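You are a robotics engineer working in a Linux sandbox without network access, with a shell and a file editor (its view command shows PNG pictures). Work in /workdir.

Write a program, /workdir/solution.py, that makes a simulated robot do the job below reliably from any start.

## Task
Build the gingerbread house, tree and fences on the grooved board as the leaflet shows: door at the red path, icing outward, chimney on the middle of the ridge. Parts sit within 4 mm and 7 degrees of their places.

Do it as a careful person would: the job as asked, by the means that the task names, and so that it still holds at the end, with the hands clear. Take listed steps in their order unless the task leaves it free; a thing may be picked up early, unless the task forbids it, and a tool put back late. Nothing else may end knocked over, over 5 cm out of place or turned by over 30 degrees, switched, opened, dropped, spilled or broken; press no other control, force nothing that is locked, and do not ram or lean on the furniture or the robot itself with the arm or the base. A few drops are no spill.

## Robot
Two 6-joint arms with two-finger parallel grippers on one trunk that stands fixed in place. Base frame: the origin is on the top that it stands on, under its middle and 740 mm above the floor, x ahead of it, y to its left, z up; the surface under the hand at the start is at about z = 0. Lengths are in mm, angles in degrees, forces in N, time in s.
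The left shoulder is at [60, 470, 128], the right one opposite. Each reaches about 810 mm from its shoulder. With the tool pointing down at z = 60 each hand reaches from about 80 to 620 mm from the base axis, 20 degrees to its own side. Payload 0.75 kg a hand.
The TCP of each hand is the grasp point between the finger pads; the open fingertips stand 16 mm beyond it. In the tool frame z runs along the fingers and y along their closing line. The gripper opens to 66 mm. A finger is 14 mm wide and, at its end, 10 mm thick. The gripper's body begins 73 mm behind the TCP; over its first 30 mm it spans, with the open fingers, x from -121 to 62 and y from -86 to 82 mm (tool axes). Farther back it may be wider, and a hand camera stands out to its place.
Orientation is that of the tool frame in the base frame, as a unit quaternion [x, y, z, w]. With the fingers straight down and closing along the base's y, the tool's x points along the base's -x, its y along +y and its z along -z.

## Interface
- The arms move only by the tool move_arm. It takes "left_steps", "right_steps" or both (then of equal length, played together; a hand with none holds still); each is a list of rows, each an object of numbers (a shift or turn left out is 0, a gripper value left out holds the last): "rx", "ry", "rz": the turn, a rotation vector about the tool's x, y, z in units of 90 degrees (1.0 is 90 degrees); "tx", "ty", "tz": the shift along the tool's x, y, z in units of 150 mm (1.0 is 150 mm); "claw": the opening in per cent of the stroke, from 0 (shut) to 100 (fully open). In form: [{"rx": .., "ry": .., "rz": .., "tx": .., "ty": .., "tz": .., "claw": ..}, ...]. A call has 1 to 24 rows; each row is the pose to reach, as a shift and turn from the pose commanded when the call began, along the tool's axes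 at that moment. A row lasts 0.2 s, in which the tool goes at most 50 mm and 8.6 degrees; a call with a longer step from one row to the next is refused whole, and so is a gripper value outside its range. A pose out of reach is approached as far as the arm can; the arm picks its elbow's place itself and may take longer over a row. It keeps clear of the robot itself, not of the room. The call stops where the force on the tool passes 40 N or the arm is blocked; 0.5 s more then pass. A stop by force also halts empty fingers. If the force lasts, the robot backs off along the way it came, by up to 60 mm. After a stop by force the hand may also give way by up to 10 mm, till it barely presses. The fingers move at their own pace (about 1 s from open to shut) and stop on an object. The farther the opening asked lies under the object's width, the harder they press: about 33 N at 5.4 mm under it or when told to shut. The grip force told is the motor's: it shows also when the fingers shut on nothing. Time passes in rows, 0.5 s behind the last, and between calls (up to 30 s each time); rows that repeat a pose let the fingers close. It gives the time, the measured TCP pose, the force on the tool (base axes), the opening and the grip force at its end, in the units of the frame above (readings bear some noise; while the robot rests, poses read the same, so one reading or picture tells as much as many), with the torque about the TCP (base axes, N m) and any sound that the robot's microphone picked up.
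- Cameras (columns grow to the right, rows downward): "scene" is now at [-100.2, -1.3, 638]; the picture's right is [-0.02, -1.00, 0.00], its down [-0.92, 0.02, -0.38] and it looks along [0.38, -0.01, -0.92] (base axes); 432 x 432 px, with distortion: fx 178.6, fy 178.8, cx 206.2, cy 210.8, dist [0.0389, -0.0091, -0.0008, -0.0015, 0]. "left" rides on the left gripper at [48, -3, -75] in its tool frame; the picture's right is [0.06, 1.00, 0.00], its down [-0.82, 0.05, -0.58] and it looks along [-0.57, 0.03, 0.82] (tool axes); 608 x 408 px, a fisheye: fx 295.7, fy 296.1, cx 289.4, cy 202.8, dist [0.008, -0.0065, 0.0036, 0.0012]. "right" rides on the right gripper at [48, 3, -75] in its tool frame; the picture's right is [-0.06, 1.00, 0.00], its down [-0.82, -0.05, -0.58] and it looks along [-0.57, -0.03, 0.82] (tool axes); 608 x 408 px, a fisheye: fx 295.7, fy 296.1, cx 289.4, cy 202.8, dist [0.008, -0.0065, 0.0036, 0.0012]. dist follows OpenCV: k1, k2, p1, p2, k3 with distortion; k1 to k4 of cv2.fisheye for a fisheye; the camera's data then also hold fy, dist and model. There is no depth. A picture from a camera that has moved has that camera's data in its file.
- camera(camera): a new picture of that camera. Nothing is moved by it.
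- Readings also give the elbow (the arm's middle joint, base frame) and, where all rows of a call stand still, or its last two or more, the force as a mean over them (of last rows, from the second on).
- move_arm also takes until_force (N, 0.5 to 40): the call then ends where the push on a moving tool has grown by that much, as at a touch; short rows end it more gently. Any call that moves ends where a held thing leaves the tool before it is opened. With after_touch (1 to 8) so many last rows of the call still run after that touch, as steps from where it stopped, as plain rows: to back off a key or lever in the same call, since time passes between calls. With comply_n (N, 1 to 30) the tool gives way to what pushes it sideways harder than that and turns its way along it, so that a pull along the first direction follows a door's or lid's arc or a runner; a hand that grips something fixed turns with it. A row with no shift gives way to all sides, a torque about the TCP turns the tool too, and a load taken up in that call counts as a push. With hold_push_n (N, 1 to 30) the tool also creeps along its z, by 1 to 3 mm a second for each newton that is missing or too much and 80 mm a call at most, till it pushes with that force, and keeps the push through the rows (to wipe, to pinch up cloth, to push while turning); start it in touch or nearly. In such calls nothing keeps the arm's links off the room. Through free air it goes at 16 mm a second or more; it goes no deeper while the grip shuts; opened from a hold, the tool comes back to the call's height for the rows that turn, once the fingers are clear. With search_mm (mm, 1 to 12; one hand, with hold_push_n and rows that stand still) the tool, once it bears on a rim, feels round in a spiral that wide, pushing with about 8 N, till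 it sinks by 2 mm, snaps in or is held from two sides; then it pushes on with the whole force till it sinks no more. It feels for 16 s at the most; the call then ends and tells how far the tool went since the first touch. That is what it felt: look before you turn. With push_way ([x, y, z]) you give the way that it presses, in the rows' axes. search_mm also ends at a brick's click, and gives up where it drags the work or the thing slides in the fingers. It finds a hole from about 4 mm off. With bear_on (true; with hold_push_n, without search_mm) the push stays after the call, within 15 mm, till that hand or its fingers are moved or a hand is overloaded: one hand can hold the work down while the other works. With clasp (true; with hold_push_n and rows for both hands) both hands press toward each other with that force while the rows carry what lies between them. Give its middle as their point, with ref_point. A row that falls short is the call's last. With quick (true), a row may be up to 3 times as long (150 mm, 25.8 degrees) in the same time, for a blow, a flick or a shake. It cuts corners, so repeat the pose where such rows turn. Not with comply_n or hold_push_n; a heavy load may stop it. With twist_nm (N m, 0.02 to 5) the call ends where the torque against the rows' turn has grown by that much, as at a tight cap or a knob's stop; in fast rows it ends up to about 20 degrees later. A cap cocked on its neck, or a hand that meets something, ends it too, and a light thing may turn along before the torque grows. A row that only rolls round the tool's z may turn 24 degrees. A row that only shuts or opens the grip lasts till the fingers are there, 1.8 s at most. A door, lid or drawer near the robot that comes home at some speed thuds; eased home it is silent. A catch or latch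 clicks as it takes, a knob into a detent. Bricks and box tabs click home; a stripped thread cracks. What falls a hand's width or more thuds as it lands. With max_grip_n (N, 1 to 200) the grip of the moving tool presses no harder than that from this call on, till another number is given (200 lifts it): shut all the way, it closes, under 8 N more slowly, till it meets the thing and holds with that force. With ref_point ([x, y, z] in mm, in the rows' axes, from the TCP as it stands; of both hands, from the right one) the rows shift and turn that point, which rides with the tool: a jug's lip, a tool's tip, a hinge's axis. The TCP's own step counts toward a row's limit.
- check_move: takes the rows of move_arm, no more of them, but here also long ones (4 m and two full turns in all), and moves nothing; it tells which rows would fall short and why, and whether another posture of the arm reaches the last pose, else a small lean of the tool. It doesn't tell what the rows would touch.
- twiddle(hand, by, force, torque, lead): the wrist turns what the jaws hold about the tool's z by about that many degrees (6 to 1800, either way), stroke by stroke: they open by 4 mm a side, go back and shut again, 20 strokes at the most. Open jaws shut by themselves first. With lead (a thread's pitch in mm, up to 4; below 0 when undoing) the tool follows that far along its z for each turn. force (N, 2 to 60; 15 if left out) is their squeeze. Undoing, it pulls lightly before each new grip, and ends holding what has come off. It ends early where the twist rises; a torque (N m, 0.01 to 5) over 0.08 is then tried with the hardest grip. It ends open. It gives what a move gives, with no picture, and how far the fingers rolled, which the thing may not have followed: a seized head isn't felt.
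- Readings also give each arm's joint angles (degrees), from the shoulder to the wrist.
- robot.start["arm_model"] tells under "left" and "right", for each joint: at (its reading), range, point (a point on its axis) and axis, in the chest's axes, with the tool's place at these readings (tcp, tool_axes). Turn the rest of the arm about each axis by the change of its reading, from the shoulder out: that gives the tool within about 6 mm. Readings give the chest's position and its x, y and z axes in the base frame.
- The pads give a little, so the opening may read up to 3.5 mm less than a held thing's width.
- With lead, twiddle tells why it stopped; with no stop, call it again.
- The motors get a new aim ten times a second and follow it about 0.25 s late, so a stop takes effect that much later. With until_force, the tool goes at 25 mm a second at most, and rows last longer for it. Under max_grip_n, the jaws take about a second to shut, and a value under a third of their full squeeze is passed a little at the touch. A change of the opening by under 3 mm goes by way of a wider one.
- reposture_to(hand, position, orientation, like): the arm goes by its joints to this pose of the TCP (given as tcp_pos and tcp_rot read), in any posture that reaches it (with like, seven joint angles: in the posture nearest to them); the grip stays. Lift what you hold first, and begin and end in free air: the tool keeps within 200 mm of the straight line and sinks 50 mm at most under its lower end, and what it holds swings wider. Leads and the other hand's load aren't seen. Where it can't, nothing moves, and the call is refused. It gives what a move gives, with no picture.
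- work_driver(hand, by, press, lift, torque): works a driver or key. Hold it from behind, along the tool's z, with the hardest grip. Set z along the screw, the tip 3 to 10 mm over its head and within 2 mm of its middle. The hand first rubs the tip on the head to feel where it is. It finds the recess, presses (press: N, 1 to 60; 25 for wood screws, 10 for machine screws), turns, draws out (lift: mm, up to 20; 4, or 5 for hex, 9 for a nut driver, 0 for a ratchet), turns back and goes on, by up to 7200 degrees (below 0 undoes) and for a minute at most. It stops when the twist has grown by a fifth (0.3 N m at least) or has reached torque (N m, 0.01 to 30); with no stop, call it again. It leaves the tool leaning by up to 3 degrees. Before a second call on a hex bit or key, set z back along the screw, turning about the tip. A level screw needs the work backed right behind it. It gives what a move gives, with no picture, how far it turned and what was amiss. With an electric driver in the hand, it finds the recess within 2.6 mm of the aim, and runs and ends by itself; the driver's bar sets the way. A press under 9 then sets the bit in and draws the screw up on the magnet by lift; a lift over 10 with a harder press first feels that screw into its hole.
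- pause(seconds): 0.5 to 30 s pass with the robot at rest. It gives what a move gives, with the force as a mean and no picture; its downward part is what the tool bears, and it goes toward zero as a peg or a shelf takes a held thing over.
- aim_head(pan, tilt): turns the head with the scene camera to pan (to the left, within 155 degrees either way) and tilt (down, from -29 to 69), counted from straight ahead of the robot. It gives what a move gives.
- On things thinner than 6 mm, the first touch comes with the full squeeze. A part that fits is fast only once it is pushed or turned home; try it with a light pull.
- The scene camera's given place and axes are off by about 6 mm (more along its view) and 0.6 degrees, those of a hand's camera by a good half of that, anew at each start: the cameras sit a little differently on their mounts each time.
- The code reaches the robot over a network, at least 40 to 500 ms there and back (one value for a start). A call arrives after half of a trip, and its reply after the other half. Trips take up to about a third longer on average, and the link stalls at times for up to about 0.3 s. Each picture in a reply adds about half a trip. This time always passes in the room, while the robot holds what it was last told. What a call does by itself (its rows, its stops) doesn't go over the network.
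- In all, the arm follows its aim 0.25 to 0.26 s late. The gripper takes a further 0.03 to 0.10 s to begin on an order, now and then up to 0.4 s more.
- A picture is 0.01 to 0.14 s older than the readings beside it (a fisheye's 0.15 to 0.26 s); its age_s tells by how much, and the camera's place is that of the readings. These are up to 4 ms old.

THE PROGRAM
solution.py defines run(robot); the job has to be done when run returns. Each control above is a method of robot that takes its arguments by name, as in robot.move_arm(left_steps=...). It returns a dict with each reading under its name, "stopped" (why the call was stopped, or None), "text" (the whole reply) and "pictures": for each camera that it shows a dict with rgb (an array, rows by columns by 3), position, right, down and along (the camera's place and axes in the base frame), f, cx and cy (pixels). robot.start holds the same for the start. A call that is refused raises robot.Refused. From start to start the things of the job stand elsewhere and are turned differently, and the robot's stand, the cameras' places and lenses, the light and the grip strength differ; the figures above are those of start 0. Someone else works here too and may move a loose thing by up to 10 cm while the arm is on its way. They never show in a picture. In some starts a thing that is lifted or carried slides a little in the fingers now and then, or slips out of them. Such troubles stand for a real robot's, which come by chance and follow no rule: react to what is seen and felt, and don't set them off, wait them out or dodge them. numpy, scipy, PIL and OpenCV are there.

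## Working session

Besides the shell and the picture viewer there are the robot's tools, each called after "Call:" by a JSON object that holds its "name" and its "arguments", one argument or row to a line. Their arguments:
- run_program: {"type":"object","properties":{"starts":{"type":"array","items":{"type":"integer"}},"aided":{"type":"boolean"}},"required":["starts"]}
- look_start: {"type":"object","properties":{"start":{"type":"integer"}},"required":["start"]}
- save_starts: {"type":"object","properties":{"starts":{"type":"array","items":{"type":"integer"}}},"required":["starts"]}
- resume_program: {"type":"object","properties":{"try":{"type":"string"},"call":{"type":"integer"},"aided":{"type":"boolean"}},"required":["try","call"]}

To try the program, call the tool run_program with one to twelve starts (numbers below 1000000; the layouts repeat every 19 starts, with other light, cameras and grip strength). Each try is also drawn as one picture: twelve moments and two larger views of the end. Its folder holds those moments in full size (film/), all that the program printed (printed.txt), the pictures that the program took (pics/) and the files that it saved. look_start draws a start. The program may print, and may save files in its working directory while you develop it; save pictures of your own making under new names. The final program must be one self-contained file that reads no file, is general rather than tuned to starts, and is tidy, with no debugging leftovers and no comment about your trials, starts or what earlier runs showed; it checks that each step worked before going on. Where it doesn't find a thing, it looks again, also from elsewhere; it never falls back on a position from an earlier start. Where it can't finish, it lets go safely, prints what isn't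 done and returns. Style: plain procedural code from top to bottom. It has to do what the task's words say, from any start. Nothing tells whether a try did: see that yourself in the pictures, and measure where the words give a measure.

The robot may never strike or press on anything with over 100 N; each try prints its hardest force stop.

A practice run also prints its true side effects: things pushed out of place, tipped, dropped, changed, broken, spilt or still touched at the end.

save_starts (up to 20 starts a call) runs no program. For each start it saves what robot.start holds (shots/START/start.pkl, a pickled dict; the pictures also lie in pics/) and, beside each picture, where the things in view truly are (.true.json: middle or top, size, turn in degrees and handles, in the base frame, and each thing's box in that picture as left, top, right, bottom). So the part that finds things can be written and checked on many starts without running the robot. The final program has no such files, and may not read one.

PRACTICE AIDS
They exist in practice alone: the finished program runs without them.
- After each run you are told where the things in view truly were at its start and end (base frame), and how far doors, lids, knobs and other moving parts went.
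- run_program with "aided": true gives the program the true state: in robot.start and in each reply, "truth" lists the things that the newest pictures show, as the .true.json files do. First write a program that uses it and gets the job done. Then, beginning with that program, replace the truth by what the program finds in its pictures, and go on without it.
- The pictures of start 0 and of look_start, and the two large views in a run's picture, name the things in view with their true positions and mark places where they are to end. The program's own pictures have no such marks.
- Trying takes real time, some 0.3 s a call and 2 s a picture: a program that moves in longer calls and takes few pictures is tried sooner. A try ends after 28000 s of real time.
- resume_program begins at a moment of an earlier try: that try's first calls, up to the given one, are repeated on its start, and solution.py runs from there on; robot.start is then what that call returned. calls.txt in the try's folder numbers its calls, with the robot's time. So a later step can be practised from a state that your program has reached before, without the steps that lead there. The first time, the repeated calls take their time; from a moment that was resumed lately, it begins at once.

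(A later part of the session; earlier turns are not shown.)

```bash
cd /workdir && cat src/e_motion.py
```

```text
# ---------------------------------------------------------------- moving the soft arms

GIVE = np.array([0, 0.118, 0.102, 0.3, 0.3, 0])  # degrees of sag per N m
FRICTION = np.array([0.09, 0.16, 0.03, 0.17, 0.24, 0.11])  # degrees by which a moving joint trails
SCATTER = np.array([0.13, 0.2, 0.25, 0.13, 0.2, 0.17])  # degrees by which it stops off its aim
ROW_KEYS, ROW_UNITS = ("tx", "ty", "tz", "rx", "ry", "rz"), np.array([150, 150, 150, 90, 90, 90])
STROKE = 66.0
WORLD = {}


def slack(arm, q):
    """How far the commands must lie from the readings to bear the arm, and how much more to move a joint."""
    torques = weight_torques(arm, q)
    return -GIVE * torques, FRICTION + 0.06 * abs(torques)


def take_readings(reply, hands):
    for hand in hands:
        ARMS[hand].update(q=read_joints(ARMS[hand], reply), opening=reply[hand + "_gripper_width"])
        WORLD[hand] = node(true_tool(ARMS[hand]))


def rest_posture(arm):
    return solve(arm, shift(270, arm["side"] * 400, 320) @ DOWN)


def take_control(arm):
    """Moves the hand a little to a stated pose, so that the commanded pose is known."""
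    q = arm["q"] + 2 * unit(rest_posture(arm) - arm["q"])
    T = chain(arm, q)[0]
    take_readings(arm["robot"].reposture_to(hand=arm["hand"], position=T[:3, 3].tolist(), like=np.insert(q, 2, 0).tolist(),
                                            orientation=Rotation.from_matrix(T[:3, :3]).as_quat().tolist()), [arm["hand"]])
    arm["command"] = q


def send(arm, commands, opening=None):
    """Plays joint commands as rows."""
    steps = [arm["command"]]
    for q in commands:
        distance, angle = gap(chain(arm, steps[-1])[0], chain(arm, q)[0])
        steps += list(np.linspace(steps[-1], q, 2 + int(max(distance / 46, angle / 8)))[1:])
    claw = {} if opening is None else {"claw": float(np.clip(100 * opening / STROKE, 0, 100))}
    for first in range(1, len(steps), 24):
        back, batch = inv(chain(arm, arm["command"])[0]), steps[first:first + 24]
        rows = [dict(zip(ROW_KEYS, (untwist(back @ chain(arm, q)[0]) / ROW_UNITS).tolist()), **claw) for q in batch]
        reply = arm["robot"].move_arm(**{arm["hand"] + "_steps": rows})
        take_readings(reply, [arm["hand"]])
        arm["command"] = arm["q"] if reply["stopped"] else batch[-1]
        if reply["stopped"]:
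            raise Trouble(f"the {arm['hand']} arm was stopped: {reply['stopped']}")


def set_opening(arm, opening):
    send(arm, [arm["command"]], opening)


def follow(arm, path, opening=None):
    """Leads the readings along joint angles, one for each row, making up for sag and friction."""
    path = np.vstack([arm["q"], *path])
    ways = np.sign(np.diff(path, axis=0)) * (np.ptp(path, axis=0) > 0.1)
    commands = [q + sag + way * friction for q, way in zip(path[1:], ways) for sag, friction in [slack(arm, q)]]
    send(arm, commands + commands[-1:], opening)


def eased(rows):
    """Shares of a way that would take so many rows at full speed, with a soft start and end."""
    count = int(np.ceil(min(rows + 3, np.sqrt(12 * rows) + (rows > 3) * rows)))
    middles = np.arange(max(count, 2)) + 0.5
    speeds = np.minimum(np.minimum(middles, middles[::-1]), 3)
    return np.cumsum(speeds) / speeds.sum()


def glide(arm, q, opening=None):
    """Goes to joint angles on a line in joint space."""
    start, poses = arm["q"], [chain(arm, p)[0] for p in np.linspace(arm["q"], q, 5)]
    rows = max(4 * np.max([np.divide(gap(A, B), (38, 7)) for A, B in zip(poses, poses[1:])]), abs(q - start).max() / 8)
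    ends = np.linspace(start, q, 2 + int(rows / 19))
    for a, b in zip(ends, ends[1:]):
        follow(arm, [a + (b - a) * u for u in eased(rows / (len(ends) - 1))], opening)


def reach_for(arm, T):
    q = joints_for(arm, T)
    if leeway(q) < 0:
        raise Trouble(f"a pose is out of the {arm['hand']} arm's reach")
    return q


def slide(arm, T, speed=12):
    """Goes straight to a tool pose, by so many mm a row."""
    start = true_tool(arm)
    way = untwist(inv(start) @ T)
    rows = max(length(way[:3]) / speed, length(way[3:]) / 4)
    follow(arm, [reach_for(arm, start @ twist(way * u)) for u in eased(rows)])


def shoulder_step(arm, q, point, drop):
    """The turn of the shoulder alone that lowers a point of the tool by so much."""
    T, pivots, axes = chain(arm, q)
    return np.eye(6)[1] * drop / -np.radians(cross(axes[1], apply(T, point) - pivots[1])[2])


def step_joints(arm, step):
    """Turns some joints a little, and leaves the others held by their friction."""
    if leeway(arm["q"] + step) < -1:
        raise Trouble(f"a pose is out of the {arm['hand']} arm's reach")
    (sag, friction), way = slack(arm, arm["q"]), np.sign(step)
    strain = arm["command"] - arm["q"] - sag
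    pull = np.where(way == 0, strain.clip(-0.7 * friction, 0.7 * friction),
                    way * (way * strain).clip(friction, friction + 0.5))
    send(arm, [arm["q"] + sag + pull + step * u for u in (0.3, 0.75, 1)])


def aim_error(arm, T, points):
    """How points of the tool must shift for it to be at T, and how the joints shift them; both are weighted.

    An error along the arc on which the shoulder lowers the tool counts less.
    """
    now, pivots, axes = chain(arm, arm["q"] + bend(arm, arm["q"]))
    points = np.vstack([points, (0, 0, -100), (0, 50, -100)])
    at, shares = apply(now, points), np.r_[np.ones(len(points) - 2), 0.15, 0.15][:, None]
    arc = cross(axes[1], at[0] - pivots[1])
    weights = np.array([(1, 0, 0), (0, 1, 0), (*(-arc[:2] / arc[2]).clip(-0.5, 0.5), 0.45)])
    J = np.radians(cross(axes[:, None], at[None] - pivots[:, None])) @ weights * shares
    return ((apply(T, points) - at) @ weights * shares).ravel(), J.reshape(6, -1).T


def nudge(arm, T, points):
    """A small step toward a tool pose, by those joints alone that bring the points nearer than they scatter."""
    error, J = aim_error(arm, T, points)
    choices = []
    for used in itertools.product((0, 1), repeat=6):
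        A = J * used
        step = np.linalg.solve(A.T @ A + 0.5 * np.eye(6), A.T @ error)
        choices.append((((error - A @ step) ** 2).sum() + 0.5 * (step ** 2).sum() + ((A * SCATTER) ** 2).sum() / 2, step))
    step_joints(arm, min(choices[1:], key=lambda choice: choice[0])[1])


def rock(arm):
    """Pushes the tool to and fro by the waist and then the wrist, which frees a part that binds."""
    base = arm["command"]
    send(arm, [base + np.eye(6)[joint] * angle * share for joint, angle in ((0, 1.0), (4, 0.9))
               for share in (1, 1, -1, -1, 0)] + [base])


def settle(arm, T, points, tolerance):
    """Brings points of the tool to where they lie with the tool at T; tells how far off they stay."""
    for tries in range(9, -1, -1):
        error = length(aim_error(arm, T, points)[0].reshape(-1, 3)).max()
        if error < tolerance * (1 if tries > 3 else 1.4) or not tries:
            return error
        if error > 6:
            slide(arm, T)
        else:
            nudge(arm, T, points)
```

```bash
cd /workdir && cat src/f_planning.py src/g_kit.py
```

```text
# ---------------------------------------------------------------- planning: room, ways and viewpoints

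ROOM = np.array([(-150, -610, 0), (660, 610, 900)], float)
LINK_RADIUS = 45.0
BODY_POINTS = np.vstack([surface_points(prism(rectangle(a[0], b[0], a[1], b[1]), a[2], b[2], "white"), 9)
                         for a, b in BODY])
BODY_CORNERS = np.vstack([corners(box) for box in BODY])
# The camera's mast and the arms' feet, as balls.
FIXTURES = np.vstack([np.linspace((0, 0, 20, 55), (0, 0, 0, 55), 3), np.linspace((0, 0, 0, 32), (-225, 0, 660, 32), 90),
                      *(np.linspace((60, y, -10, 115), (60, y, 90, 70), 6) for y in (470, -470))])


def held_by(hand):
    return [name for name, n in WORLD.items() if n["shape"] and hand in lineage(WORLD, name)]


@functools.cache
def hand_points(opening):
    return np.vstack([BODY_POINTS, *finger_boxes(opening)])


def arm_cloud(arm, q, opening):
    """An arm as balls: rows of x, y, z and radius."""
    T, pivots, _ = chain(arm, q + bend(arm, q))
    hand = apply(T, hand_points(round(opening)))
    links = np.vstack([np.linspace(pivots[a], pivots[b], 12) for a, b in ((1, 2), (2, 4))])
    return np.vstack([np.c_[hand, np.full(len(hand), 3.0)], np.c_[links, np.full(len(links), LINK_RADIUS)]])


def doubt(name):
    return WORLD[lineage(WORLD, name)[-1]].get("doubt", 0)


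def thing_cloud(without=()):
    """The things as balls; what is known only roughly is made larger."""
    return np.vstack([FIXTURES] + [np.insert(apply(placed_at(WORLD, name), n["shape"]["points"]), 3, doubt(name), 1)
                                   for name, n in WORLD.items() if n["shape"] and name not in without])


def surroundings(arm):
    other = ARMS[arm["other"]]
    return np.vstack([thing_cloud(held_by(arm["hand"])), arm_cloud(other, other["q"], other["opening"])])


def hand_room(T, opening, cloud):
    """The gap between a hand at T and the balls of the cloud, the table and the room's bounds."""
    near = cloud[length(cloud[:, :3] - apply(T, (-20, 0, -90))) < 200 + cloud[:, 3]]
    tips = corners(((-6.5, -opening / 2 - 8, 16), (6.5, opening / 2 + 8, 16)))
    outer = apply(T, np.vstack([BODY_CORNERS, tips]))
    return min((hand_distance(apply(inv(T), near[:, :3]), opening) - near[:, 3]).min(initial=65),
               (outer - ROOM[0]).min(), (ROOM[1] - outer).min())


def link_room(pivots, cloud):
    upper = pivots[2] - pivots[1]
    crook = pivots[2] - UPPER_ARM[0] * unit(cross(cross(upper, pivots[4] - pivots[2]), upper))
    gaps = [pivots[4, 2] - LINK_RADIUS, (np.array([crook, pivots[2]]) - ROOM[0]).min() - 25,
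            (ROOM[1] - np.array([crook, pivots[2]])).min() - 25]
    for a, b in ((0.35 * pivots[1] + 0.65 * pivots[2], pivots[2]), (pivots[2], pivots[4])):
        along = ((cloud[:, :3] - a) @ (b - a) / length(b - a) ** 2).clip(0, 1)
        gaps.append((length(cloud[:, :3] - a - along[:, None] * (b - a)) - cloud[:, 3]).min() - LINK_RADIUS)
    return min(gaps)


def arm_room(arm, q, opening, cloud):
    """The gap between the arm, with what it holds, and the cloud."""
    T, pivots, _ = chain(arm, q + bend(arm, q))
    gaps = [hand_room(T, opening, cloud), link_room(pivots, cloud)]
    for name in held_by(arm["hand"]):
        at, box = T @ inv(WORLD[arm["hand"]]["T"]) @ placed_at(WORLD, name), WORLD[name]["shape"]["box"]
        gaps += [(box_distance(box, apply(inv(at), cloud[:, :3])) - cloud[:, 3]).min(), apply(at, corners(box))[:, 2].min()]
    return min(gaps)


def sweep(arm, a, b):
    """About how far any part of the hand or its load goes between two postures."""
    poses = [chain(arm, q)[0] for q in np.linspace(a, b, 3)]
    return sum(np.dot(gap(A, B), (1, 2.2)) for A, B in zip(poses, poses[1:])) + abs(a - b).max()


def find_way(arm, goal, opening, margin):
    """Postures that lead to the goal through free air, or None; near the ends the margin may be as small as there."""
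    cloud, start = surroundings(arm), arm["q"]
    ends = [(q, min(arm_room(arm, q, opening, cloud), margin) - 2.5) for q in (start, goal)]

    def spare(q):
        need = min([margin] + [room + 0.15 * sweep(arm, q, end) for end, room in ends])
        return arm_room(arm, q, opening, cloud) - need

    def passable(a, b):
        done, total = 0, sweep(arm, a, b) + 1e-6
        while done < total:
            room = spare(a + (b - a) * done / total)
            if room < 0:
                return False
            done += max(7, 1.5 * room)
        return True

    if passable(start, goal):
        return [goal]
    postures = [start, goal]
    for share, rise, pull in itertools.product((0, 0.25, 0.5, 0.75, 1), (0, 30, 70, 120, 180), (0, 70, 160)):
        T = true_tool(arm, start + (goal - start) * share)
        q = joints_for(arm, shift(*pull * unit((arm["shoulder"] - T[:3, 3]) * (1, 1, 0)) + (0, 0, rise)) @ T)
        if (rise or pull) and leeway(q) > 0 and spare(q) > 0:
            postures.append(q)
    costs = length((np.array(postures)[:, None] - postures) * (1, 1, 1, 0.7, 0.7, 0.3)) + 15
    costs[0, 1], checked = 0, set()
    for _ in range(250):
        before, way = dijkstra(costs, indices=0, return_predecessors=True)[1], [1]
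        if before[1] < 0:
            break
        while way[0]:
            way.insert(0, before[way[0]])
        for a, b in zip(way, way[1:]):
            if (a, b) not in checked and not passable(postures[a], postures[b]):
                costs[a, b] = costs[b, a] = 0
                break
            checked.add((a, b))
        else:
            return [postures[i] for i in way[1:]]
    return None


def travel(arm, goal, opening=None):
    """Goes to a posture through free air; the other arm makes way if it must and can."""
    widest, other = max(arm["opening"], opening or 0), ARMS[arm["other"]]
    margin = 22 if len(arm["sightings"]) > 1 else 50
    way = find_way(arm, goal, widest, margin) or find_way(arm, goal, widest, margin / 2)
    if not way and not held_by(other["hand"]):
        for q in find_way(other, rest_posture(other), other["opening"], 15) or []:
            glide(other, q)
        way = find_way(arm, goal, widest, margin / 2)
    if not way:
        raise Trouble(f"there is no free way for the {arm['hand']} arm")
    for q in way:
        glide(arm, q, opening)


def go_to_rest(arm):
    if abs(arm["q"] - rest_posture(arm)).max() > 8:
        travel(arm, rest_posture(arm))


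def arm_boxes(arm, q, opening):
    """The corners of boxes that enclose an arm, in the base frame."""
    T, pivots, _ = chain(arm, q + bend(arm, q))
    boxes = [apply(T, box) for box in finger_boxes(opening) + [corners(box) for box in BODY]]
    balls = np.vstack([np.linspace(pivots[a], pivots[b], 7) for a, b in ((1, 2), (2, 4))])
    return boxes + [ball + corners(((-36,) * 3, (36,) * 3)) for ball in balls]


# Camera poses around a point: turn, height, distance, roll, and how far the point lies off the picture's middle.
STANDS = np.array(list(itertools.product(range(0, 360, 15), (22, 34, 46, 60, 78, 100), (190, 235, 290, 360),
                                         (-80, -40, 0, 40, 80), (8, 22))), float)
STAND_POSES = np.array([turn(z=a) @ turn(y=-b) @ shift(x=d) @ turn(y=-90) @ turn(z=-90 + r) @ turn(x=-off)
                        for a, b, d, r, off in STANDS])


def blank_view(arm, camera, opening, boxes):
    """What would be hidden in a picture from that place."""
    view = dict(pic=arm["lens"], range=lens_range(arm["lens"]))
    hide_boxes(view, finger_boxes(opening), inv(camera_mount(arm)), 7)
    hide_boxes(view, boxes, inv(camera), 5)
    return view


def viewpoints(arm, nodes, tracked, other, cloud, boxes, cost, count, margin=35):
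    """Postures, best first, from which the arm's camera would see the tracked things, each with the error left.

    cost(postures, stands, cameras) ranks the places; of each direction the best free one is tried.
    """
    name = tracked[0]
    cameras = shift(*apply(placed_at(nodes, name), nodes[name]["shape"]["box"].mean(0))) @ STAND_POSES
    postures = solve(arm, cameras @ inv(camera_mount(arm))) - arm["errors"][:6]
    costs = np.where(leeway(postures) > 4, cost(postures, STANDS, cameras), np.inf)
    found, tries = [], {}
    for i in np.argsort(costs)[:np.isfinite(costs).sum()]:
        direction = tuple(STANDS[i, :2])
        tries[direction] = tries.get(direction, 0) + 1
        if len(found) < count and tries[direction] < 7 and arm_room(arm, postures[i], STROKE, cloud) > margin:
            tries[direction] = 7
            scene = dict(nodes, eye=node(cameras[i], sigma=None if other == "eye" else HAND_SIGMA))
            error = foreseen_error(scene, blank_view(arm, cameras[i], STROKE, boxes), "eye", tracked, other)
            found.append((error, costs[i], postures[i]))
    return sorted(found, key=lambda item: item[0] + 0.08 * item[1])


# ---------------------------------------------------------------- planning: grasps and hand-overs
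# A grasp is the tool's pose in the part's frame, the width that it closes on, and a cost.

PAD = np.array(list(itertools.product((-5, 0, 5), (0,), (14, 8, 2.5, -4))), float)
FLIPS = (np.eye(4), turn(z=180))
PLAY, LEAST_PLAY, DRAW_BACK = 19.0, 8.0, 38.0


def edge_grasps(shape):
    """Grasps over a plate's edge, leaning in the plate's plane."""
    slab, grasps, depths = shape["prisms"][0], [], np.arange(-110, 60, 2.0)
    middle = shape["points"][:, 2].mean()
    for tilt, across in itertools.product((0, 10, -10, 20, -20, 30, -30, 45, -45, 60, -60, 75, -75, 90, -90, 120, -120),
                                          range(-70, 71, 10)):
        line = shift(z=middle) @ turn(y=tilt) @ DOWN @ shift(x=across)
        pads = apply(line, PAD + np.outer(depths, (0, 0, 1))[:, None]).reshape(-1, 3)
        cover = inside_outline(slab, pads[:, [0, 2]]).reshape(len(depths), -1).mean(1)
        first = np.argmax(cover > 0.7)
        for k in (first, first + 3, first + 7):
            if k < len(depths) and cover[k] > 0.7:
                T = line @ shift(z=depths[k])
                cost = 2 * (1 - cover[k]) + abs(apply(T, (0, 0, 8))[0]) / 40
                grasps += [dict(T=T @ flip, width=THICK, cost=cost) for flip in FLIPS]
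    return grasps


def knob_grasps():
    """Grasps of a roof's knob with the fingertips; the hand's camera should face the icing."""
    knob = shift(0, -THICK / 2 - KNOB_HEIGHT / 2 - 3.5, KNOB_AT)
    return [dict(T=knob @ turn(y=roll) @ turn(x=lean) @ turn(z=90) @ DOWN @ FLIPS[flip] @ shift(z=-8),
                 width=2 * KNOB_RADIUS, cost=flip + ((lean - 30) / 25) ** 2 + (roll / 35) ** 2)
            for lean in (20, 25, 30, 35, 45, 60, 75, 90) for roll in (0, 15, -15, 30, -30, 45, -45) for flip in (0, 1)]


def block_grasps():
    """Grasps of the chimney, across its depth or its width."""
    return [dict(T=shift(z=height) @ turn(z=side) @ turn(y=tilt) @ DOWN @ flip @ shift(z=-back), width=width,
                 cost=side / 300 + back / 15 + abs(height - 38) / 20)
            for side, width in ((0, 24.0), (90, 39.0)) for tilt in range(-100, 101, 10) for flip in FLIPS
            for height in (24, 32, 38) for back in (2, 7, 10, 12)]


def make_grasps(name):
    shape = MODELS[name]
    grasps = block_grasps() if name == "chimney" else edge_grasps(shape)
    if name == "roof":
        grasps = knob_grasps() + [dict(grasp, cost=grasp["cost"] + 5) for grasp in grasps]
    return grasps


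def grasp_room(T, opening, cloud, need=2.5):
    """The room round a hand at T and drawn back from there; a thinned cloud rules most places out."""
    room = hand_room(T, opening, cloud[::11])
    for back in (0, DRAW_BACK):
        room = min(room, hand_room(T @ shift(z=-back), opening, cloud)) if room > need else room
    return room


def station(name, grasps, T, lift, play):
    """A place where a part is taken or left, with what each grasp costs each arm there in reach."""
    tools, own = T @ np.array([grasp["T"] for grasp in grasps]), apply(T, WORLD[name]["shape"]["points"])
    cloud = np.vstack([thing_cloud([name]), np.c_[own, np.zeros(len(own))]])
    reach, least = {}, np.array([grasp.get("least", 3) for grasp in grasps])
    for hand, arm in ARMS.items():
        spare = np.min([leeway(solve(arm, U) - arm["errors"][:6])
                        for U in (tools, tools @ shift(z=-DRAW_BACK), shift(z=lift) @ tools)], 0)
        reach[hand] = np.where(spare > least, 2 * np.exp(-spare.clip(0) / 5) + 1.5 * (1 + tools[:, 2, 2]), np.inf)
    return dict(tools=tools, openings=[grasp["width"] + play for grasp in grasps], cloud=cloud, reach=reach, least=least,
                near=cloud[length(cloud[:, :3] - T[:3, 3]) < 330])


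def crowding(place, hand, i):
    """What a grasp costs at a station for lack of room."""
    need = 0.8 * place["least"][i]
    room = grasp_room(place["tools"][i], place["openings"][i], place["near"], need)
    if room < need or link_room(chain(ARMS[hand], solve(ARMS[hand], place["tools"][i]))[1], place["cloud"][::3]) < 10:
        return np.inf
    return 3 * np.exp(-room / 4)


def cheapest(hand, costs, places, most):
    """The (cost, number) of the best grasps that suit an arm at all these stations."""
    costs, found = costs + sum(place["reach"][hand] for place in places), []
    for i in np.argsort(costs)[:np.isfinite(costs).sum()]:
        cost, limit = costs[i], found[-1][0] if len(found) == most else np.inf
        for place in places:
            cost += crowding(place, hand, i) if cost < limit else 0
        if cost < limit:
            found = sorted(found + [(cost, i)])[:most]
    return found


MEETINGS = np.array([shift(x, y, z) @ turn(z=yaw) @ turn(x=lean) @ turn(y=tilt)
                     for x, y, z in itertools.product((230, 310), (-90, 0, 90), (260, 330))
                     for yaw in range(0, 360, 30) for lean in (0, 40, -40) for tilt in range(-90, 91, 15)])


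def hands_apart(given, taken):
    """The gap between two hands that hold the same part."""
    points = apply(inv(given["T"]) @ taken["T"], hand_points(round(taken["width"] + PLAY))[::3])
    return min(hand_distance(points, given["width"] + play).min() for play in (0, PLAY))


def meeting(name, giver, given, taker, taken):
    """A pose of the part in the air at which one hand can take it from the other, or None."""
    box = WORLD[name]["shape"]["box"]
    poses, cloud = MEETINGS @ shift(*-box.mean(0)), thing_cloud([name])[::3]
    postures = [solve(arm, poses @ grasp["T"] @ shift(z=-back)) - arm["errors"][:6]
                for arm, grasp in ((giver, given), (taker, taken)) for back in (0, DRAW_BACK)]
    spare = np.min([leeway(q) for q in postures], 0)
    scores = np.where(spare > 5, spare.clip(None, 18) + 15 * poses[:, 2, 2], -np.inf)
    for i in np.argsort(-scores)[:min(40, np.isfinite(scores).sum())]:
        pivots = chain(taker, postures[2][i])[1]
        if (min(hand_room(poses[i] @ grasp["T"], STROKE, cloud) for grasp in (given, taken)) > 35
                and (box_distance(box, apply(inv(poses[i]), cloud[:, :3])) - cloud[:, 3]).min() > 35
                and link_room(chain(giver, postures[0][i])[1], cloud) > 30
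                and link_room(pivots, np.vstack([cloud, arm_cloud(giver, postures[0][i], STROKE)])) > 30):
            return poses[i]
    return None


def plan_relay(name, grasps, givers, takers):
    """The best hand-over from one of the givers to one of the takers, each a (cost, hand, grasp's number, goal)."""
    knuckles = np.array([apply(grasp["T"], (0, 0, -35)) for grasp in grasps])
    pairs = [(0.3 * a[0] + b[0], length(knuckles[a[2]] - knuckles[b[2]]), a, b)
             for a in givers for b in takers if a[1] != b[1]]
    rated = [(cost + 2 + 6 * np.exp(-apart / 10), a, b)
             for cost, _, a, b in sorted(pairs, key=lambda pair: pair[0] - min(pair[1], 110) / 15)[:1000]
             for apart in [hands_apart(grasps[a[2]], grasps[b[2]])] if apart > 11]
    for cost, (_, giver, i, _), (_, taker, j, goal) in sorted(rated)[:15]:
        place = meeting(name, ARMS[giver], grasps[i], ARMS[taker], grasps[j])
        if place is not None:
            return [dict(cost=cost, hand=giver, grasp=grasps[i], taken=grasps[j], meeting=place)]
    return []


def plan_carry(name, grasps, goals, lift, holding=None):
    """The hand and grasp that bring a part on: to a goal, or else to a meeting where the other hand takes it.

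    `holding` is the hand and the grasp that hold it already, if any.
    """
    grasps = grasps + ([holding[1]] if holding else [])
    costs = np.array([grasp["cost"] for grasp in grasps])
    sources = [] if holding else [station(name, grasps, placed_at(WORLD, name), 30, PLAY)]
    firsts = {holding[0]: np.r_[np.full(len(grasps) - 1, np.inf), 0]} if holding else dict.fromkeys(HANDS, costs)
    targets = list(enumerate(station(name, grasps, goal, lift, LEAST_PLAY) for goal in goals))
    plans = [dict(cost=cost, hand=hand, grasp=grasps[i], goal=k) for hand, first in firsts.items()
             for k, target in targets for cost, i in cheapest(hand, first, [target] + sources, 1)]
    if not holding and min([plan["cost"] for plan in plans], default=np.inf) > 6 or not plans:
        givers = [(cost, hand, i, None) for hand, first in firsts.items() for cost, i in cheapest(hand, first, sources, 400)]
        takers = [(cost, hand, j, k) for hand in HANDS for k, target in targets
                  for cost, j in cheapest(hand, costs, [target], 50)]
        sideways = [(costs[j], hand, j, None) for hand in HANDS for j, grasp in enumerate(grasps) if grasp["T"][2, 2] > -0.1]
        plans += plan_relay(name, grasps, givers, takers)
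        plans = plans or takers and plan_relay(name, grasps, sorted(givers)[:20], sideways)
    if not plans:
        raise Trouble(f"no grasp brings the {name} to its place")
    return min(plans, key=lambda plan: plan["cost"])
# ---------------------------------------------------------------- the kit

# How far a pose may be off what is believed, along and about its own axes.
LOOSE_SIGMA = np.array([3, 3, 1.5, 0.4, 0.4, 1.5])
SEATED_SIGMA = np.array([0.8, 0.4, 0.4, 1.2, 0.3, 0.3])
SETTLING_SIGMA = np.array([1.5, 1.5, 1.5, 2, 1.5, 1.5])
GRIP_SIGMA = np.array([3, 0.6, 3, 1, 4, 0.7])
KNOB_SIGMA = np.array([2, 1, 2, 3, 4, 3])
HAND_SIGMA = np.array([2, 2, 2, 0.4, 0.4, 0.4])
# Where to start a fit anew if a part may have slid in the fingers, a thing been shoved or a hand strayed.
SLIDES = ((0, 0, 0, 0, 10, 0), (0, 0, 9, 0, 0, 0), (9, 0, 0, 0, 0, 0), (0, 0, 0, 0, 22, 0))
SHOVES = ((11, 0, 0, 0, 0, 0), (0, 11, 0, 0, 0, 0))
STRAYS = ((0, 4, 0, 0, 0, 0), (0, 8, 0, 0, 0, 0))
HOUSE = shift(-40, 25, -14)
ROOF = shift(0, -60.4, 63.5) @ turn(x=SLOPE - 90) @ shift(y=-THICK / 2)
GABLES = ("door gable", "window gable")
# How a part goes in: the height over its place at which it is clear of all, the heights at which slots begin to
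# mesh, the parts that it meshes with, and how far toward its back it is aimed.
INTO_GROOVE = (34, (14,), (), 0)
INTO_GABLES = (96, (71, 41.5, 27.7), GABLES, 0.6)
INTO_TREE = (78, (56.2, 29), ("lower tree",), 0)
LAID_ON = (36, (0,), (), 0)
# In the leaflet's order: the model, the rack and the place in it, the place on the board, and how it goes in.
PARTS = {
    "door gable": ("door gable", "wall rack", (0, 28, -12), HOUSE @ shift(y=-45), *INTO_GROOVE),
    "window gable": ("window gable", "wall rack", (0, 84, -12), HOUSE @ turn(z=180) @ shift(y=-45), *INTO_GROOVE),
    "first wall": ("wall", "wall rack", (0, -28, -12), HOUSE @ turn(z=-90) @ shift(0, -42, 14), *INTO_GABLES),
    "second wall": ("wall", "wall rack", (0, -84, -12), HOUSE @ turn(z=90) @ shift(0, -42, 14), *INTO_GABLES),
    "first roof": ("roof", "roof rack", (-28, 26, -12), HOUSE @ turn(z=-90) @ ROOF, *LAID_ON),
    "second roof": ("roof", "roof rack", (-28, 88, -12), HOUSE @ turn(z=90) @ ROOF, *LAID_ON),
    "chimney": ("chimney", None, None, HOUSE @ shift(z=128), *LAID_ON),
    "lower tree": ("lower tree", "roof rack", (-50, -34, -12), shift(92, 35, -14), *INTO_GROOVE),
    "upper tree": ("upper tree", "roof rack", (50, -34, -8), shift(92, 35) @ turn(z=90), *INTO_TREE),
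    "first fence": ("fence", "roof rack", (-50, -84, -12), shift(-100, -76, -14), *INTO_GROOVE),
    "second fence": ("fence", "roof rack", (50, -84, -12), shift(20, -76, -14), *INTO_GROOVE),
}
RACKS = ("roof rack", "wall rack")
SAME_BOTH_WAYS = ("chimney", "upper tree")
# How the things that stand on the table may lie, and the colour by which they are sought.
LOOSE = {
    "board": ([shift(z=20)], "red"),
    "roof rack": ([shift(z=18)], "wood"),
    "wall rack": ([shift(z=18)], "wood"),
    "heap": ([np.eye(4)], "cloth"),
    "leaflet": ([np.eye(4)], "print"),
    "chimney": ([np.eye(4), shift(z=10.5) @ turn(x=88.4), shift(z=18) @ turn(y=88.4)], "ginger"),
}


def goals_of(name):
    return [PARTS[name][3] @ flip for flip in FLIPS[:1 + (name in SAME_BOTH_WAYS)]]
```

```bash
cd /workdir && cat src/h_looking.py src/i_job.py
```

```text
# ---------------------------------------------------------------- looking

SCENE = {}
NOWHERE = shift(z=-5000)
SIGHTINGS = 6


def family(name):
    """A thing and all that stands on it."""
    return [other for other, n in WORLD.items() if n["shape"] and name in lineage(WORLD, other)]


def set_down(name, T, sigma=LOOSE_SIGMA):
    """The nodes that make a thing stand loose at T."""
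    spot = shift(*T[:2, 3])
    return {name + " spot": node(spot, sigma=sigma), name: node(inv(spot) @ T, name + " spot", WORLD[name]["shape"])}


def take_view(source):
    """A new picture of the scene's camera or a hand's, in which the arms are masked out."""
    own = ARMS.get(source)
    view = make_view(SCENE["robot"].camera(camera=source)["pictures"][source], (own or SCENE)["tint"])
    if own:
        WORLD[source + " eye"] = node(camera_mount(own), source)
    for arm in ARMS.values():
        if arm is own:
            hide_boxes(view, finger_boxes(arm["opening"]), inv(camera_mount(arm)), 7)
        else:
            hide_boxes(view, arm_boxes(arm, arm["q"], arm["opening"]), inv(placed_at(WORLD, source + " eye")), 5)
    return {source + " eye": view}


def likely_places(name, views):
    """Where a loose thing may stand, going by the colours in one picture; best first."""
    (eye, view), members = *views.items(), family(name)
    pieces = [(WORLD[m]["shape"], inv(placed_at(WORLD, name)) @ placed_at(WORLD, m)) for m in members]
    known = solids({**WORLD, **{m: dict(WORLD[m], shape=None) for m in members}})
    return [T for gain, T in hunt(view, placed_at(WORLD, eye), pieces, *LOOSE[name], known) if gain > 0.03]


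def survey(names):
    """Finds things roughly in a picture of the scene's camera; gives those that it does not show."""
    views, missing = take_view("scene"), []
    for name in names:
        places = likely_places(name, views)
        WORLD.update(set_down(name, places[0] if places else NOWHERE))
        WORLD[name + " spot"]["doubt"] = 12
        missing += [] if places else [name]
    return missing


def agrees(nodes, tracked, least=25):
    """Whether the pictures bear a fit out: most edges were found, and of each thing that should show."""
    shown, matched = (np.array([nodes[name][key] for name in tracked]) for key in ("shown", "matched"))
    return matched.sum() >= max(0.55 * shown.sum(), least) and (matched >= 0.4 * shown - 10).all()


def best_fit(views, tracked, guesses, reaches, least):
    """Fits from the present poses and, if that fails, from each guess at some of them."""
    for name, n in WORLD.items():
        if name.endswith(" spot"):
            n["T"] = shift(*n["T"][:2, 3]) @ turn(z=heading(n["T"]))
        n["T"] = n.get("home", n["T"])
    fits = []
    for guess in itertools.chain([{}], guesses):
        fits.append(fit({**WORLD, **guess}, views, tracked, reaches))
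        if agrees(fits[-1], tracked, 25 if guess else least):
            return fits[-1]
    raise Trouble(f"the pictures don't show the {tracked[0]} where it should be")


def jiggled(name, steps):
    """Guesses at a node's pose, each off by one of the steps either way."""
    return [{name: dict(WORLD[name], T=WORLD[name]["T"] @ twist(sign * np.array(step)))}
            for step in steps for sign in (1, -1)]


def observe(arms, tracked):
    """Fits things to new pictures of the hands' cameras. The first hand's pose is taken as it is read."""
    first = arms[0]
    WORLD[first["hand"]], WORLD[first["other"]]["sigma"] = node(true_tool(first)), HAND_SIGMA
    views = {eye: view for arm in arms for eye, view in take_view(arm["hand"]).items()}
    links = {link for name in tracked for link in lineage(WORLD, name)}
    steps = {first["other"]: STRAYS, "grip": SLIDES, **{thing + " spot": SHOVES for thing in LOOSE}}
    guesses = [guess for link in steps if link in links for guess in jiggled(link, steps[link])]
    WORLD.update(best_fit(views, tracked, guesses, (8, 4, 2, 1.5), 0))


def move_to_view(arm, choices):
    """Goes to the first viewpoint that there is a way to; tells whether there was one."""
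    for _, _, q in choices[:8]:
        if find_way(arm, q, STROKE, 15):
            travel(arm, q, STROKE)
            return True
    return False


def aim_camera(arm, name, cost, margin=35):
    other = ARMS[arm["other"]]
    if not move_to_view(arm, viewpoints(arm, WORLD, [name], "eye", surroundings(arm),
                                        arm_boxes(other, other["q"], other["opening"]), cost, 8, margin)):
        raise Trouble(f"the {arm['hand']} hand finds no place to look at the {name} from")


def refind(arm, name, sigma):
    """Fits a loose thing to a new picture of a hand's camera, searching all of the picture if need be."""
    views = take_view(arm["hand"])

    def guesses():
        yield from (set_down(name, T, sigma) for T in likely_places(name, views)[:5])

    WORLD[arm["hand"]], WORLD[name + " spot"]["sigma"] = node(true_tool(arm)), sigma
    nodes = best_fit(views, family(name), guesses(), (14, 8, 4, 2, 1.5), 25)
    nodes[name + " spot"].update(sigma=LOOSE_SIGMA, doubt=0)
    return nodes


def sight_board(arm):
    """Looks at the board from a new posture and corrects both arms' errors by it."""
    seen = np.array([q for q, _, _ in arm["sightings"]] or [arm["q"] + 1000])

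    def cost(postures, stands, cameras):
        novelty = length((postures[:, None] - seen) * (1, 1, 1, 0.7, 1, 0.4)).min(1).clip(None, 150)
        return np.where((stands[:, 1] > 40) & (stands[:, 2] > 200), -novelty / 8 - stands[:, 1] / 12, np.inf)

    aim_camera(arm, "board", cost, 55)
    nodes = refind(arm, "board", 5 * LOOSE_SIGMA * (1, 1, 2, 2.5, 2.5, 1))
    board, spot = placed_at(nodes, "board"), nodes["board spot"]
    to_board = np.kron(np.eye(2), nodes["board"]["T"][:3, :3].T)
    doubt = np.linalg.inv(spot["information"] + 1e-3 * np.eye(6)) + np.diag([0.4] * 3 + [0.1] * 3) ** 2
    arm["sightings"].append((arm["q"], inv(placed_at(nodes, arm["hand"] + " eye")) @ board @ shift(z=-20),
                             np.linalg.cholesky(np.linalg.inv(to_board @ doubt @ to_board.T)).T))
    foot, misfit = adjust(list(ARMS.values()), shift(*board[:2, 3]) @ turn(z=heading(board)))
    WORLD.update(set_down("board", foot @ shift(z=20)), **{hand: node(true_tool(a)) for hand, a in ARMS.items()})
    if misfit > 2.5:
        for a in ARMS.values():
            a.update(sightings=[], errors=np.zeros(18))
        raise Trouble("the board was moved while it was being measured")


def calibrate():
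    """Learns from views of the board how far the arms and the scene's camera are off their readings."""
    for arm in ARMS.values():
        while len(arm["sightings"]) < SIGHTINGS:
            sight_board(arm)
        go_to_rest(arm)
    nodes = {**WORLD, "board spot": dict(WORLD["board spot"], sigma=None),
             "scene eye": dict(WORLD["scene eye"], sigma=3 * HAND_SIGMA)}
    nodes = fit(nodes, take_view("scene"), ["board"], (6, 4, 2, 1.5))
    if agrees(nodes, ["board"]):
        WORLD["scene eye"] = node(nodes["scene eye"]["T"])


def free_arm_near(name):
    place = placed_at(WORLD, name)[:3, 3]
    return min(ARMS.values(), key=lambda arm: length(arm["shoulder"] - place) + 1000 * len(held_by(arm["hand"])))


def look_closely(name):
    arm = free_arm_near(name)
    aim_camera(arm, name, lambda postures, stands, cameras: abs(postures - arm["q"]).max(1) / 20 + abs(stands[:, 1] - 60) / 5)
    WORLD.update(refind(arm, name, 2 * LOOSE_SIGMA))
# ---------------------------------------------------------------- handling the parts

FINGERTIPS = np.array([(0, 0, 16.0), (0, 0, 0)])
OFFSETS = ((0, 0), (0, 0), (0.9, 0.7), (-0.9, -0.7))  # where a part is tried, along and across its slot


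def holder():
    return ARMS[WORLD["grip"]["parent"]] if "grip" in WORLD else None


def in_hand(name):
    return WORLD["grip"]["T"] @ WORLD[name]["T"]


def seat(name, parent, T):
    WORLD[name] = dict(node(T, parent, WORLD[name]["shape"], SEATED_SIGMA), home=T)


def stand_off(arm, T, opening):
    """A posture a hand's width short of a tool pose, from which to look before going on."""
    inward, cloud = unit((arm["shoulder"] - T[:3, 3]) * (1, 1, 0)), surroundings(arm)
    for rise, pull in ((80, 0), (80, 40), (60, 80), (45, 0), (45, 50), (30, 100), (20, 0), (20, 40)):
        q = joints_for(arm, shift(*inward * pull + (0, 0, rise)) @ T)
        if leeway(q) > 2 and arm_room(arm, q, opening, cloud) > 20:
            return q
    return reach_for(arm, T)


def retreat(arm):
    """Leaves a tight spot: upward with a part, else back along the fingers."""
    for _ in range(5):
        T = true_tool(arm)
        T = shift(z=22) @ T if arm is holder() else T @ shift(z=-22)
        if arm_room(arm, arm["q"], arm["opening"], surroundings(arm)) > 14 or leeway(joints_for(arm, T)) < 0:
            break
        slide(arm, T)


def let_go(arm, width):
    """Opens the fingers as wide as there is room for, and draws them back."""
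    T, cloud = true_tool(arm), surroundings(arm)
    play = next((p for p in (PLAY, 13) if grasp_room(T, width + p, cloud) > 3), LEAST_PLAY)
    send(arm, [arm["q"] + slack(arm, arm["q"])[0]])
    set_opening(arm, width + play)
    slide(arm, T @ shift(z=-DRAW_BACK), 8)


def grip(arm, name, grasp):
    """Lines the hand up with a part by its own camera and shuts it there."""
    opening, tracked = grasp["width"] + PLAY, [name]
    tracked += [other for other in family(lineage(WORLD, name)[-1]) if other != name]

    def tool(back):
        return placed_at(WORLD, name) @ grasp["T"] @ shift(z=-back)

    if not holder():
        travel(arm, stand_off(arm, tool(DRAW_BACK), STROKE), opening)
        observe([arm], tracked)
    travel(arm, reach_for(arm, tool(DRAW_BACK)), opening)
    observe([arm], tracked)
    settle(arm, tool(DRAW_BACK), FINGERTIPS, 2.5)
    slide(arm, tool(0), 10)
    if settle(arm, tool(0), FINGERTIPS, 1.3) > 4:
        raise Trouble(f"the fingers can't get at the {name}")
    off = untwist(inv(true_tool(arm)) @ tool(0))
    set_opening(arm, 0)
    if not -5 < arm["opening"] - grasp["width"] < 2.5:
        set_opening(arm, opening)
        raise Trouble(f"the fingers missed the {name}")
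    sigma = KNOB_SIGMA if grasp["width"] == 2 * KNOB_RADIUS else GRIP_SIGMA
    return {"grip": dict(node(twist(off * (sigma > 1.5)), arm["hand"], None, sigma), width=grasp["width"],
                         opening=arm["opening"]),
            name: node(inv(grasp["T"]), "grip", WORLD[name]["shape"])}


def pick(arm, name, grasp):
    lift = PARTS[name][4] if WORLD[name]["parent"] == "board" else 30
    WORLD.update(grip(arm, name, grasp))
    slide(arm, shift(z=lift) @ true_tool(arm), 8)


def facing_cost(arm, T):
    """Ranks viewpoints that are near, quickly reached and face a plate at T."""
    def cost(postures, stands, cameras):
        facing = abs(unit(cameras[:, :3, 3] - T[:3, 3]) @ T[:3, 1])
        return 10 * (1 - facing) + stands[:, 2] / 50 + abs(postures - arm["q"]).max(1) / 40
    return cost


def hand_over(giver, name, grasp, place):
    taker, width = ARMS[giver["other"]], WORLD["grip"]["width"]
    travel(giver, reach_for(giver, place @ inv(in_hand(name))))
    if move_to_view(taker, viewpoints(taker, WORLD, [name], giver["hand"], surroundings(taker),
                                      arm_boxes(giver, giver["q"], width), facing_cost(taker, place), 8)):
        observe([taker, giver], [name])
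    WORLD.update(grip(taker, name, grasp))
    let_go(giver, width)


def aim_of(name, goal, height):
    """Where a part belongs, going by where the parts that it meshes with really stand at that height."""
    T, point = placed_at(WORLD, "board") @ goal, (0, 0, height)
    drifts = [apply(placed_at(WORLD, other) @ inv(WORLD[other]["goal"]) @ goal, point) - apply(T, point)
              for other in PARTS[name][6]]
    return shift(*np.mean(drifts or [np.zeros(3)], 0)) @ T


def watch_place(arm, name, goal):
    """Brings the other hand's camera to where it sees the part go in; gives the arms that can look."""
    other, (clear, entries), width = ARMS[arm["other"]], PARTS[name][4:6], WORLD["grip"]["width"]
    tools = [shift(z=height) @ aim_of(name, goal, 0) @ inv(in_hand(name)) for height in (0, entries[-1] + 8, clear)]
    postures = [joints_for(arm, T) for T in tools + [tools[0] @ shift(z=-DRAW_BACK)]]
    points = np.vstack([apply(T @ in_hand(name), WORLD[name]["shape"]["points"]) for T in tools])
    cloud = np.vstack([surroundings(other), np.insert(points, 3, 0, 1), *(arm_cloud(arm, q, width) for q in postures)])
    nodes, boxes = {**WORLD, arm["hand"]: node(tools[1])}, arm_boxes(arm, postures[1], width)
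    for margin in (35, 22):
        if move_to_view(other, viewpoints(other, nodes, [name, *family("board")], "board", cloud, boxes,
                                          facing_cost(other, aim_of(name, goal, 0)), 14, margin)):
            return [arm, other]
    go_to_rest(other)
    return [arm]


def misplacement(name, goal):
    """By how many mm a part's middle and by how many degrees it is off its place."""
    middle = shift(*WORLD[name]["shape"]["box"].mean(0))
    return gap(placed_at(WORLD, "board") @ goal @ middle, placed_at(WORLD, name) @ middle)


def foot(name):
    """Two points on a held part's lower edge, in the tool's frame."""
    (x0, _, z0), (x1, _, _) = WORLD[name]["shape"]["box"]
    return apply(in_hand(name), [(0.8 * x0, 0, z0), (0.8 * x1, 0, z0)])


def sink(arm, name, T, level, rocks, by_shoulder):
    """Lowers the tool in short steps to a level over T, rocking it where it binds; tells whether it got there."""
    def height():
        return true_tool(arm)[2, 3] - T[2, 3]

    while height() > level + 1.2 and rocks >= 0:
        start = height()
        drop = min(7, start - level + 2)
        if by_shoulder:
            step_joints(arm, shoulder_step(arm, arm["q"], foot(name).mean(0), drop))
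        else:
            slide(arm, shift(z=start - drop) @ T, 4)
        if start - height() < 0.4 * drop:
            rocks -= 1
            if rocks >= 0:
                rock(arm)
    return height() < level + 1.2


def enter(arms, name, goal, entry, offset):
    """Lines a part up just over a height and takes it past there by the shoulder alone, which goes truest."""
    arm = arms[0]

    def tool():
        return shift(z=entry) @ aim_of(name, goal, entry) @ shift(offset[0], offset[1] + PARTS[name][7]) @ inv(in_hand(name))

    def over():
        q = reach_for(arm, tool())
        return true_tool(arm, q + shoulder_step(arm, q, foot(name).mean(0), -5.5 if entry else -8))

    for _ in range(3):
        before = over()
        settle(arm, before, foot(name), 1.5)
        observe(arms, [name, *family("board")])
        if length(apply(over(), foot(name)) - apply(before, foot(name))).max() < 2.5:
            break
    settle(arm, over(), foot(name), 0.8)
    return sink(arm, name, tool(), -5.5 if entry else 0, 2 if entry else 0, True) or not entry


def insert(arms, name, goal):
    """Brings a part from over its place down into it; tells whether it is seen to be home."""
    arm, (clear, entries) = arms[0], PARTS[name][4:6]

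    def tool(height):
        return shift(z=height) @ aim_of(name, goal, entries[-1]) @ inv(in_hand(name))

    settle(arm, tool(clear), foot(name), 2.5)
    if all(any(enter(arms, name, goal, entry, offset) for offset in OFFSETS) for entry in entries):
        if entries[-1]:
            sink(arm, name, tool(0), 0, 3, False)
        observe(arms, [name, *family("board")])
        distance, angle = misplacement(name, goal)
        if distance < 2.8 and angle < 4:
            return True
    slide(arm, shift(z=tool(clear)[2, 3] - true_tool(arm)[2, 3]) @ true_tool(arm), 8)
    observe(arms, [name, *family("board")])
    return False


def place(arm, name, goal):
    """Takes a held part over its place, puts it in and lets go."""
    tracked = [name, *family("board")]

    def tool():
        return shift(z=PARTS[name][4]) @ aim_of(name, goal, 0) @ inv(in_hand(name))

    travel(arm, stand_off(arm, tool(), arm["opening"]))
    arms = watch_place(arm, name, goal)
    observe(arms, tracked)
    travel(arm, reach_for(arm, tool()))
    observe(arms, tracked)
    if not any(insert(arms, name, goal) for _ in range(3)):
        raise Trouble(f"the {name} does not go into its place")
    T, width = inv(placed_at(WORLD, "board")) @ placed_at(WORLD, name), WORLD.pop("grip")["width"]
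    WORLD[name] = node(T, "board", WORLD[name]["shape"], SETTLING_SIGMA)
    let_go(arm, width)
    observe(arms[::-1], tracked)
    seat(name, "board", WORLD[name]["T"])
    WORLD[name]["goal"] = goal


def is_home(name):
    if "goal" not in WORLD[name]:
        return False
    distance, angle = misplacement(name, WORLD[name]["goal"])
    return distance < 3 and angle < 5


def carry_on(name, grasps):
    """Takes the next step that brings a part to its place."""
    arm, goals = holder(), goals_of(name)
    if not arm and doubt(name):
        look_closely(lineage(WORLD, name)[-2])
    holding = arm and (arm["hand"], dict(T=inv(in_hand(name)), width=WORLD["grip"]["width"], cost=0, least=0.5))
    plan = plan_carry(name, grasps, [placed_at(WORLD, "board") @ goal for goal in goals], PARTS[name][4], holding)
    if not arm:
        pick(ARMS[plan["hand"]], name, plan["grasp"])
    elif "goal" in plan:
        place(arm, name, goals[plan["goal"]])
    else:
        hand_over(arm, name, plan["taken"], plan["meeting"])


def set_up(robot):
    SCENE.update(robot=robot, tint=colour_cast(robot.start["pictures"]["scene"]))
    WORLD["scene eye"] = node(camera_pose(robot.start["pictures"]["scene"]))
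    for name in LOOSE:
        WORLD[name] = node(NOWHERE, None, MODELS[name])
    for name, (kind, rack, at, *_) in PARTS.items():
        if rack:
            WORLD[name] = node(NOWHERE, None, MODELS[kind])
            seat(name, rack, shift(*at))
    for hand in HANDS:
        ARMS[hand] = make_arm(robot, hand)
    take_readings(robot.start, HANDS)
    for arm in ARMS.values():
        take_control(arm)
        glide(arm, rest_posture(arm))


def recover(name):
    """Gets the hands clear after a trouble and looks where things are now."""
    arm = holder()
    if arm and arm["opening"] < WORLD["grip"]["opening"] - 3:
        del WORLD["grip"]
        WORLD[name] = node(NOWHERE, None, WORLD[name]["shape"])
        for arm in ARMS.values():
            go_to_rest(arm)
        take_view("scene")
        raise RuntimeError("lost " + name)
    for arm in ARMS.values():
        retreat(arm)
    for arm in ARMS.values():
        go_to_rest(arm)
    views = take_view("scene")
    for thing in LOOSE:
        if WORLD[thing]["parent"] == thing + " spot":
            places = likely_places(thing, views)
            if places and gap(places[0], placed_at(WORLD, thing))[0] > 20:
                WORLD.update(set_down(thing, places[0]))
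            WORLD[thing + " spot"]["doubt"] = 12 if thing in ("heap", "leaflet") else 5
    look_closely("board")


def run(robot):
    set_up(robot)
    survey(LOOSE)
    calibrate()
    survey(RACKS)
    for rack in RACKS:
        look_closely(rack)
    for arm in ARMS.values():
        go_to_rest(arm)
    survey(("heap", "leaflet", "chimney"))
    grasps = {kind: make_grasps(kind) for kind, *_ in PARTS.values()}
    for name, (kind, *_) in PARTS.items():
        if name == "chimney":
            go_to_rest(ARMS["right"])
            survey([name])
        troubles = 0
        while not is_home(name):
            try:
                carry_on(name, grasps[kind])
            except Trouble:
                troubles += 1
                if troubles > 2:
                    raise
                recover(name)
    for arm in ARMS.values():
        go_to_rest(arm)
```

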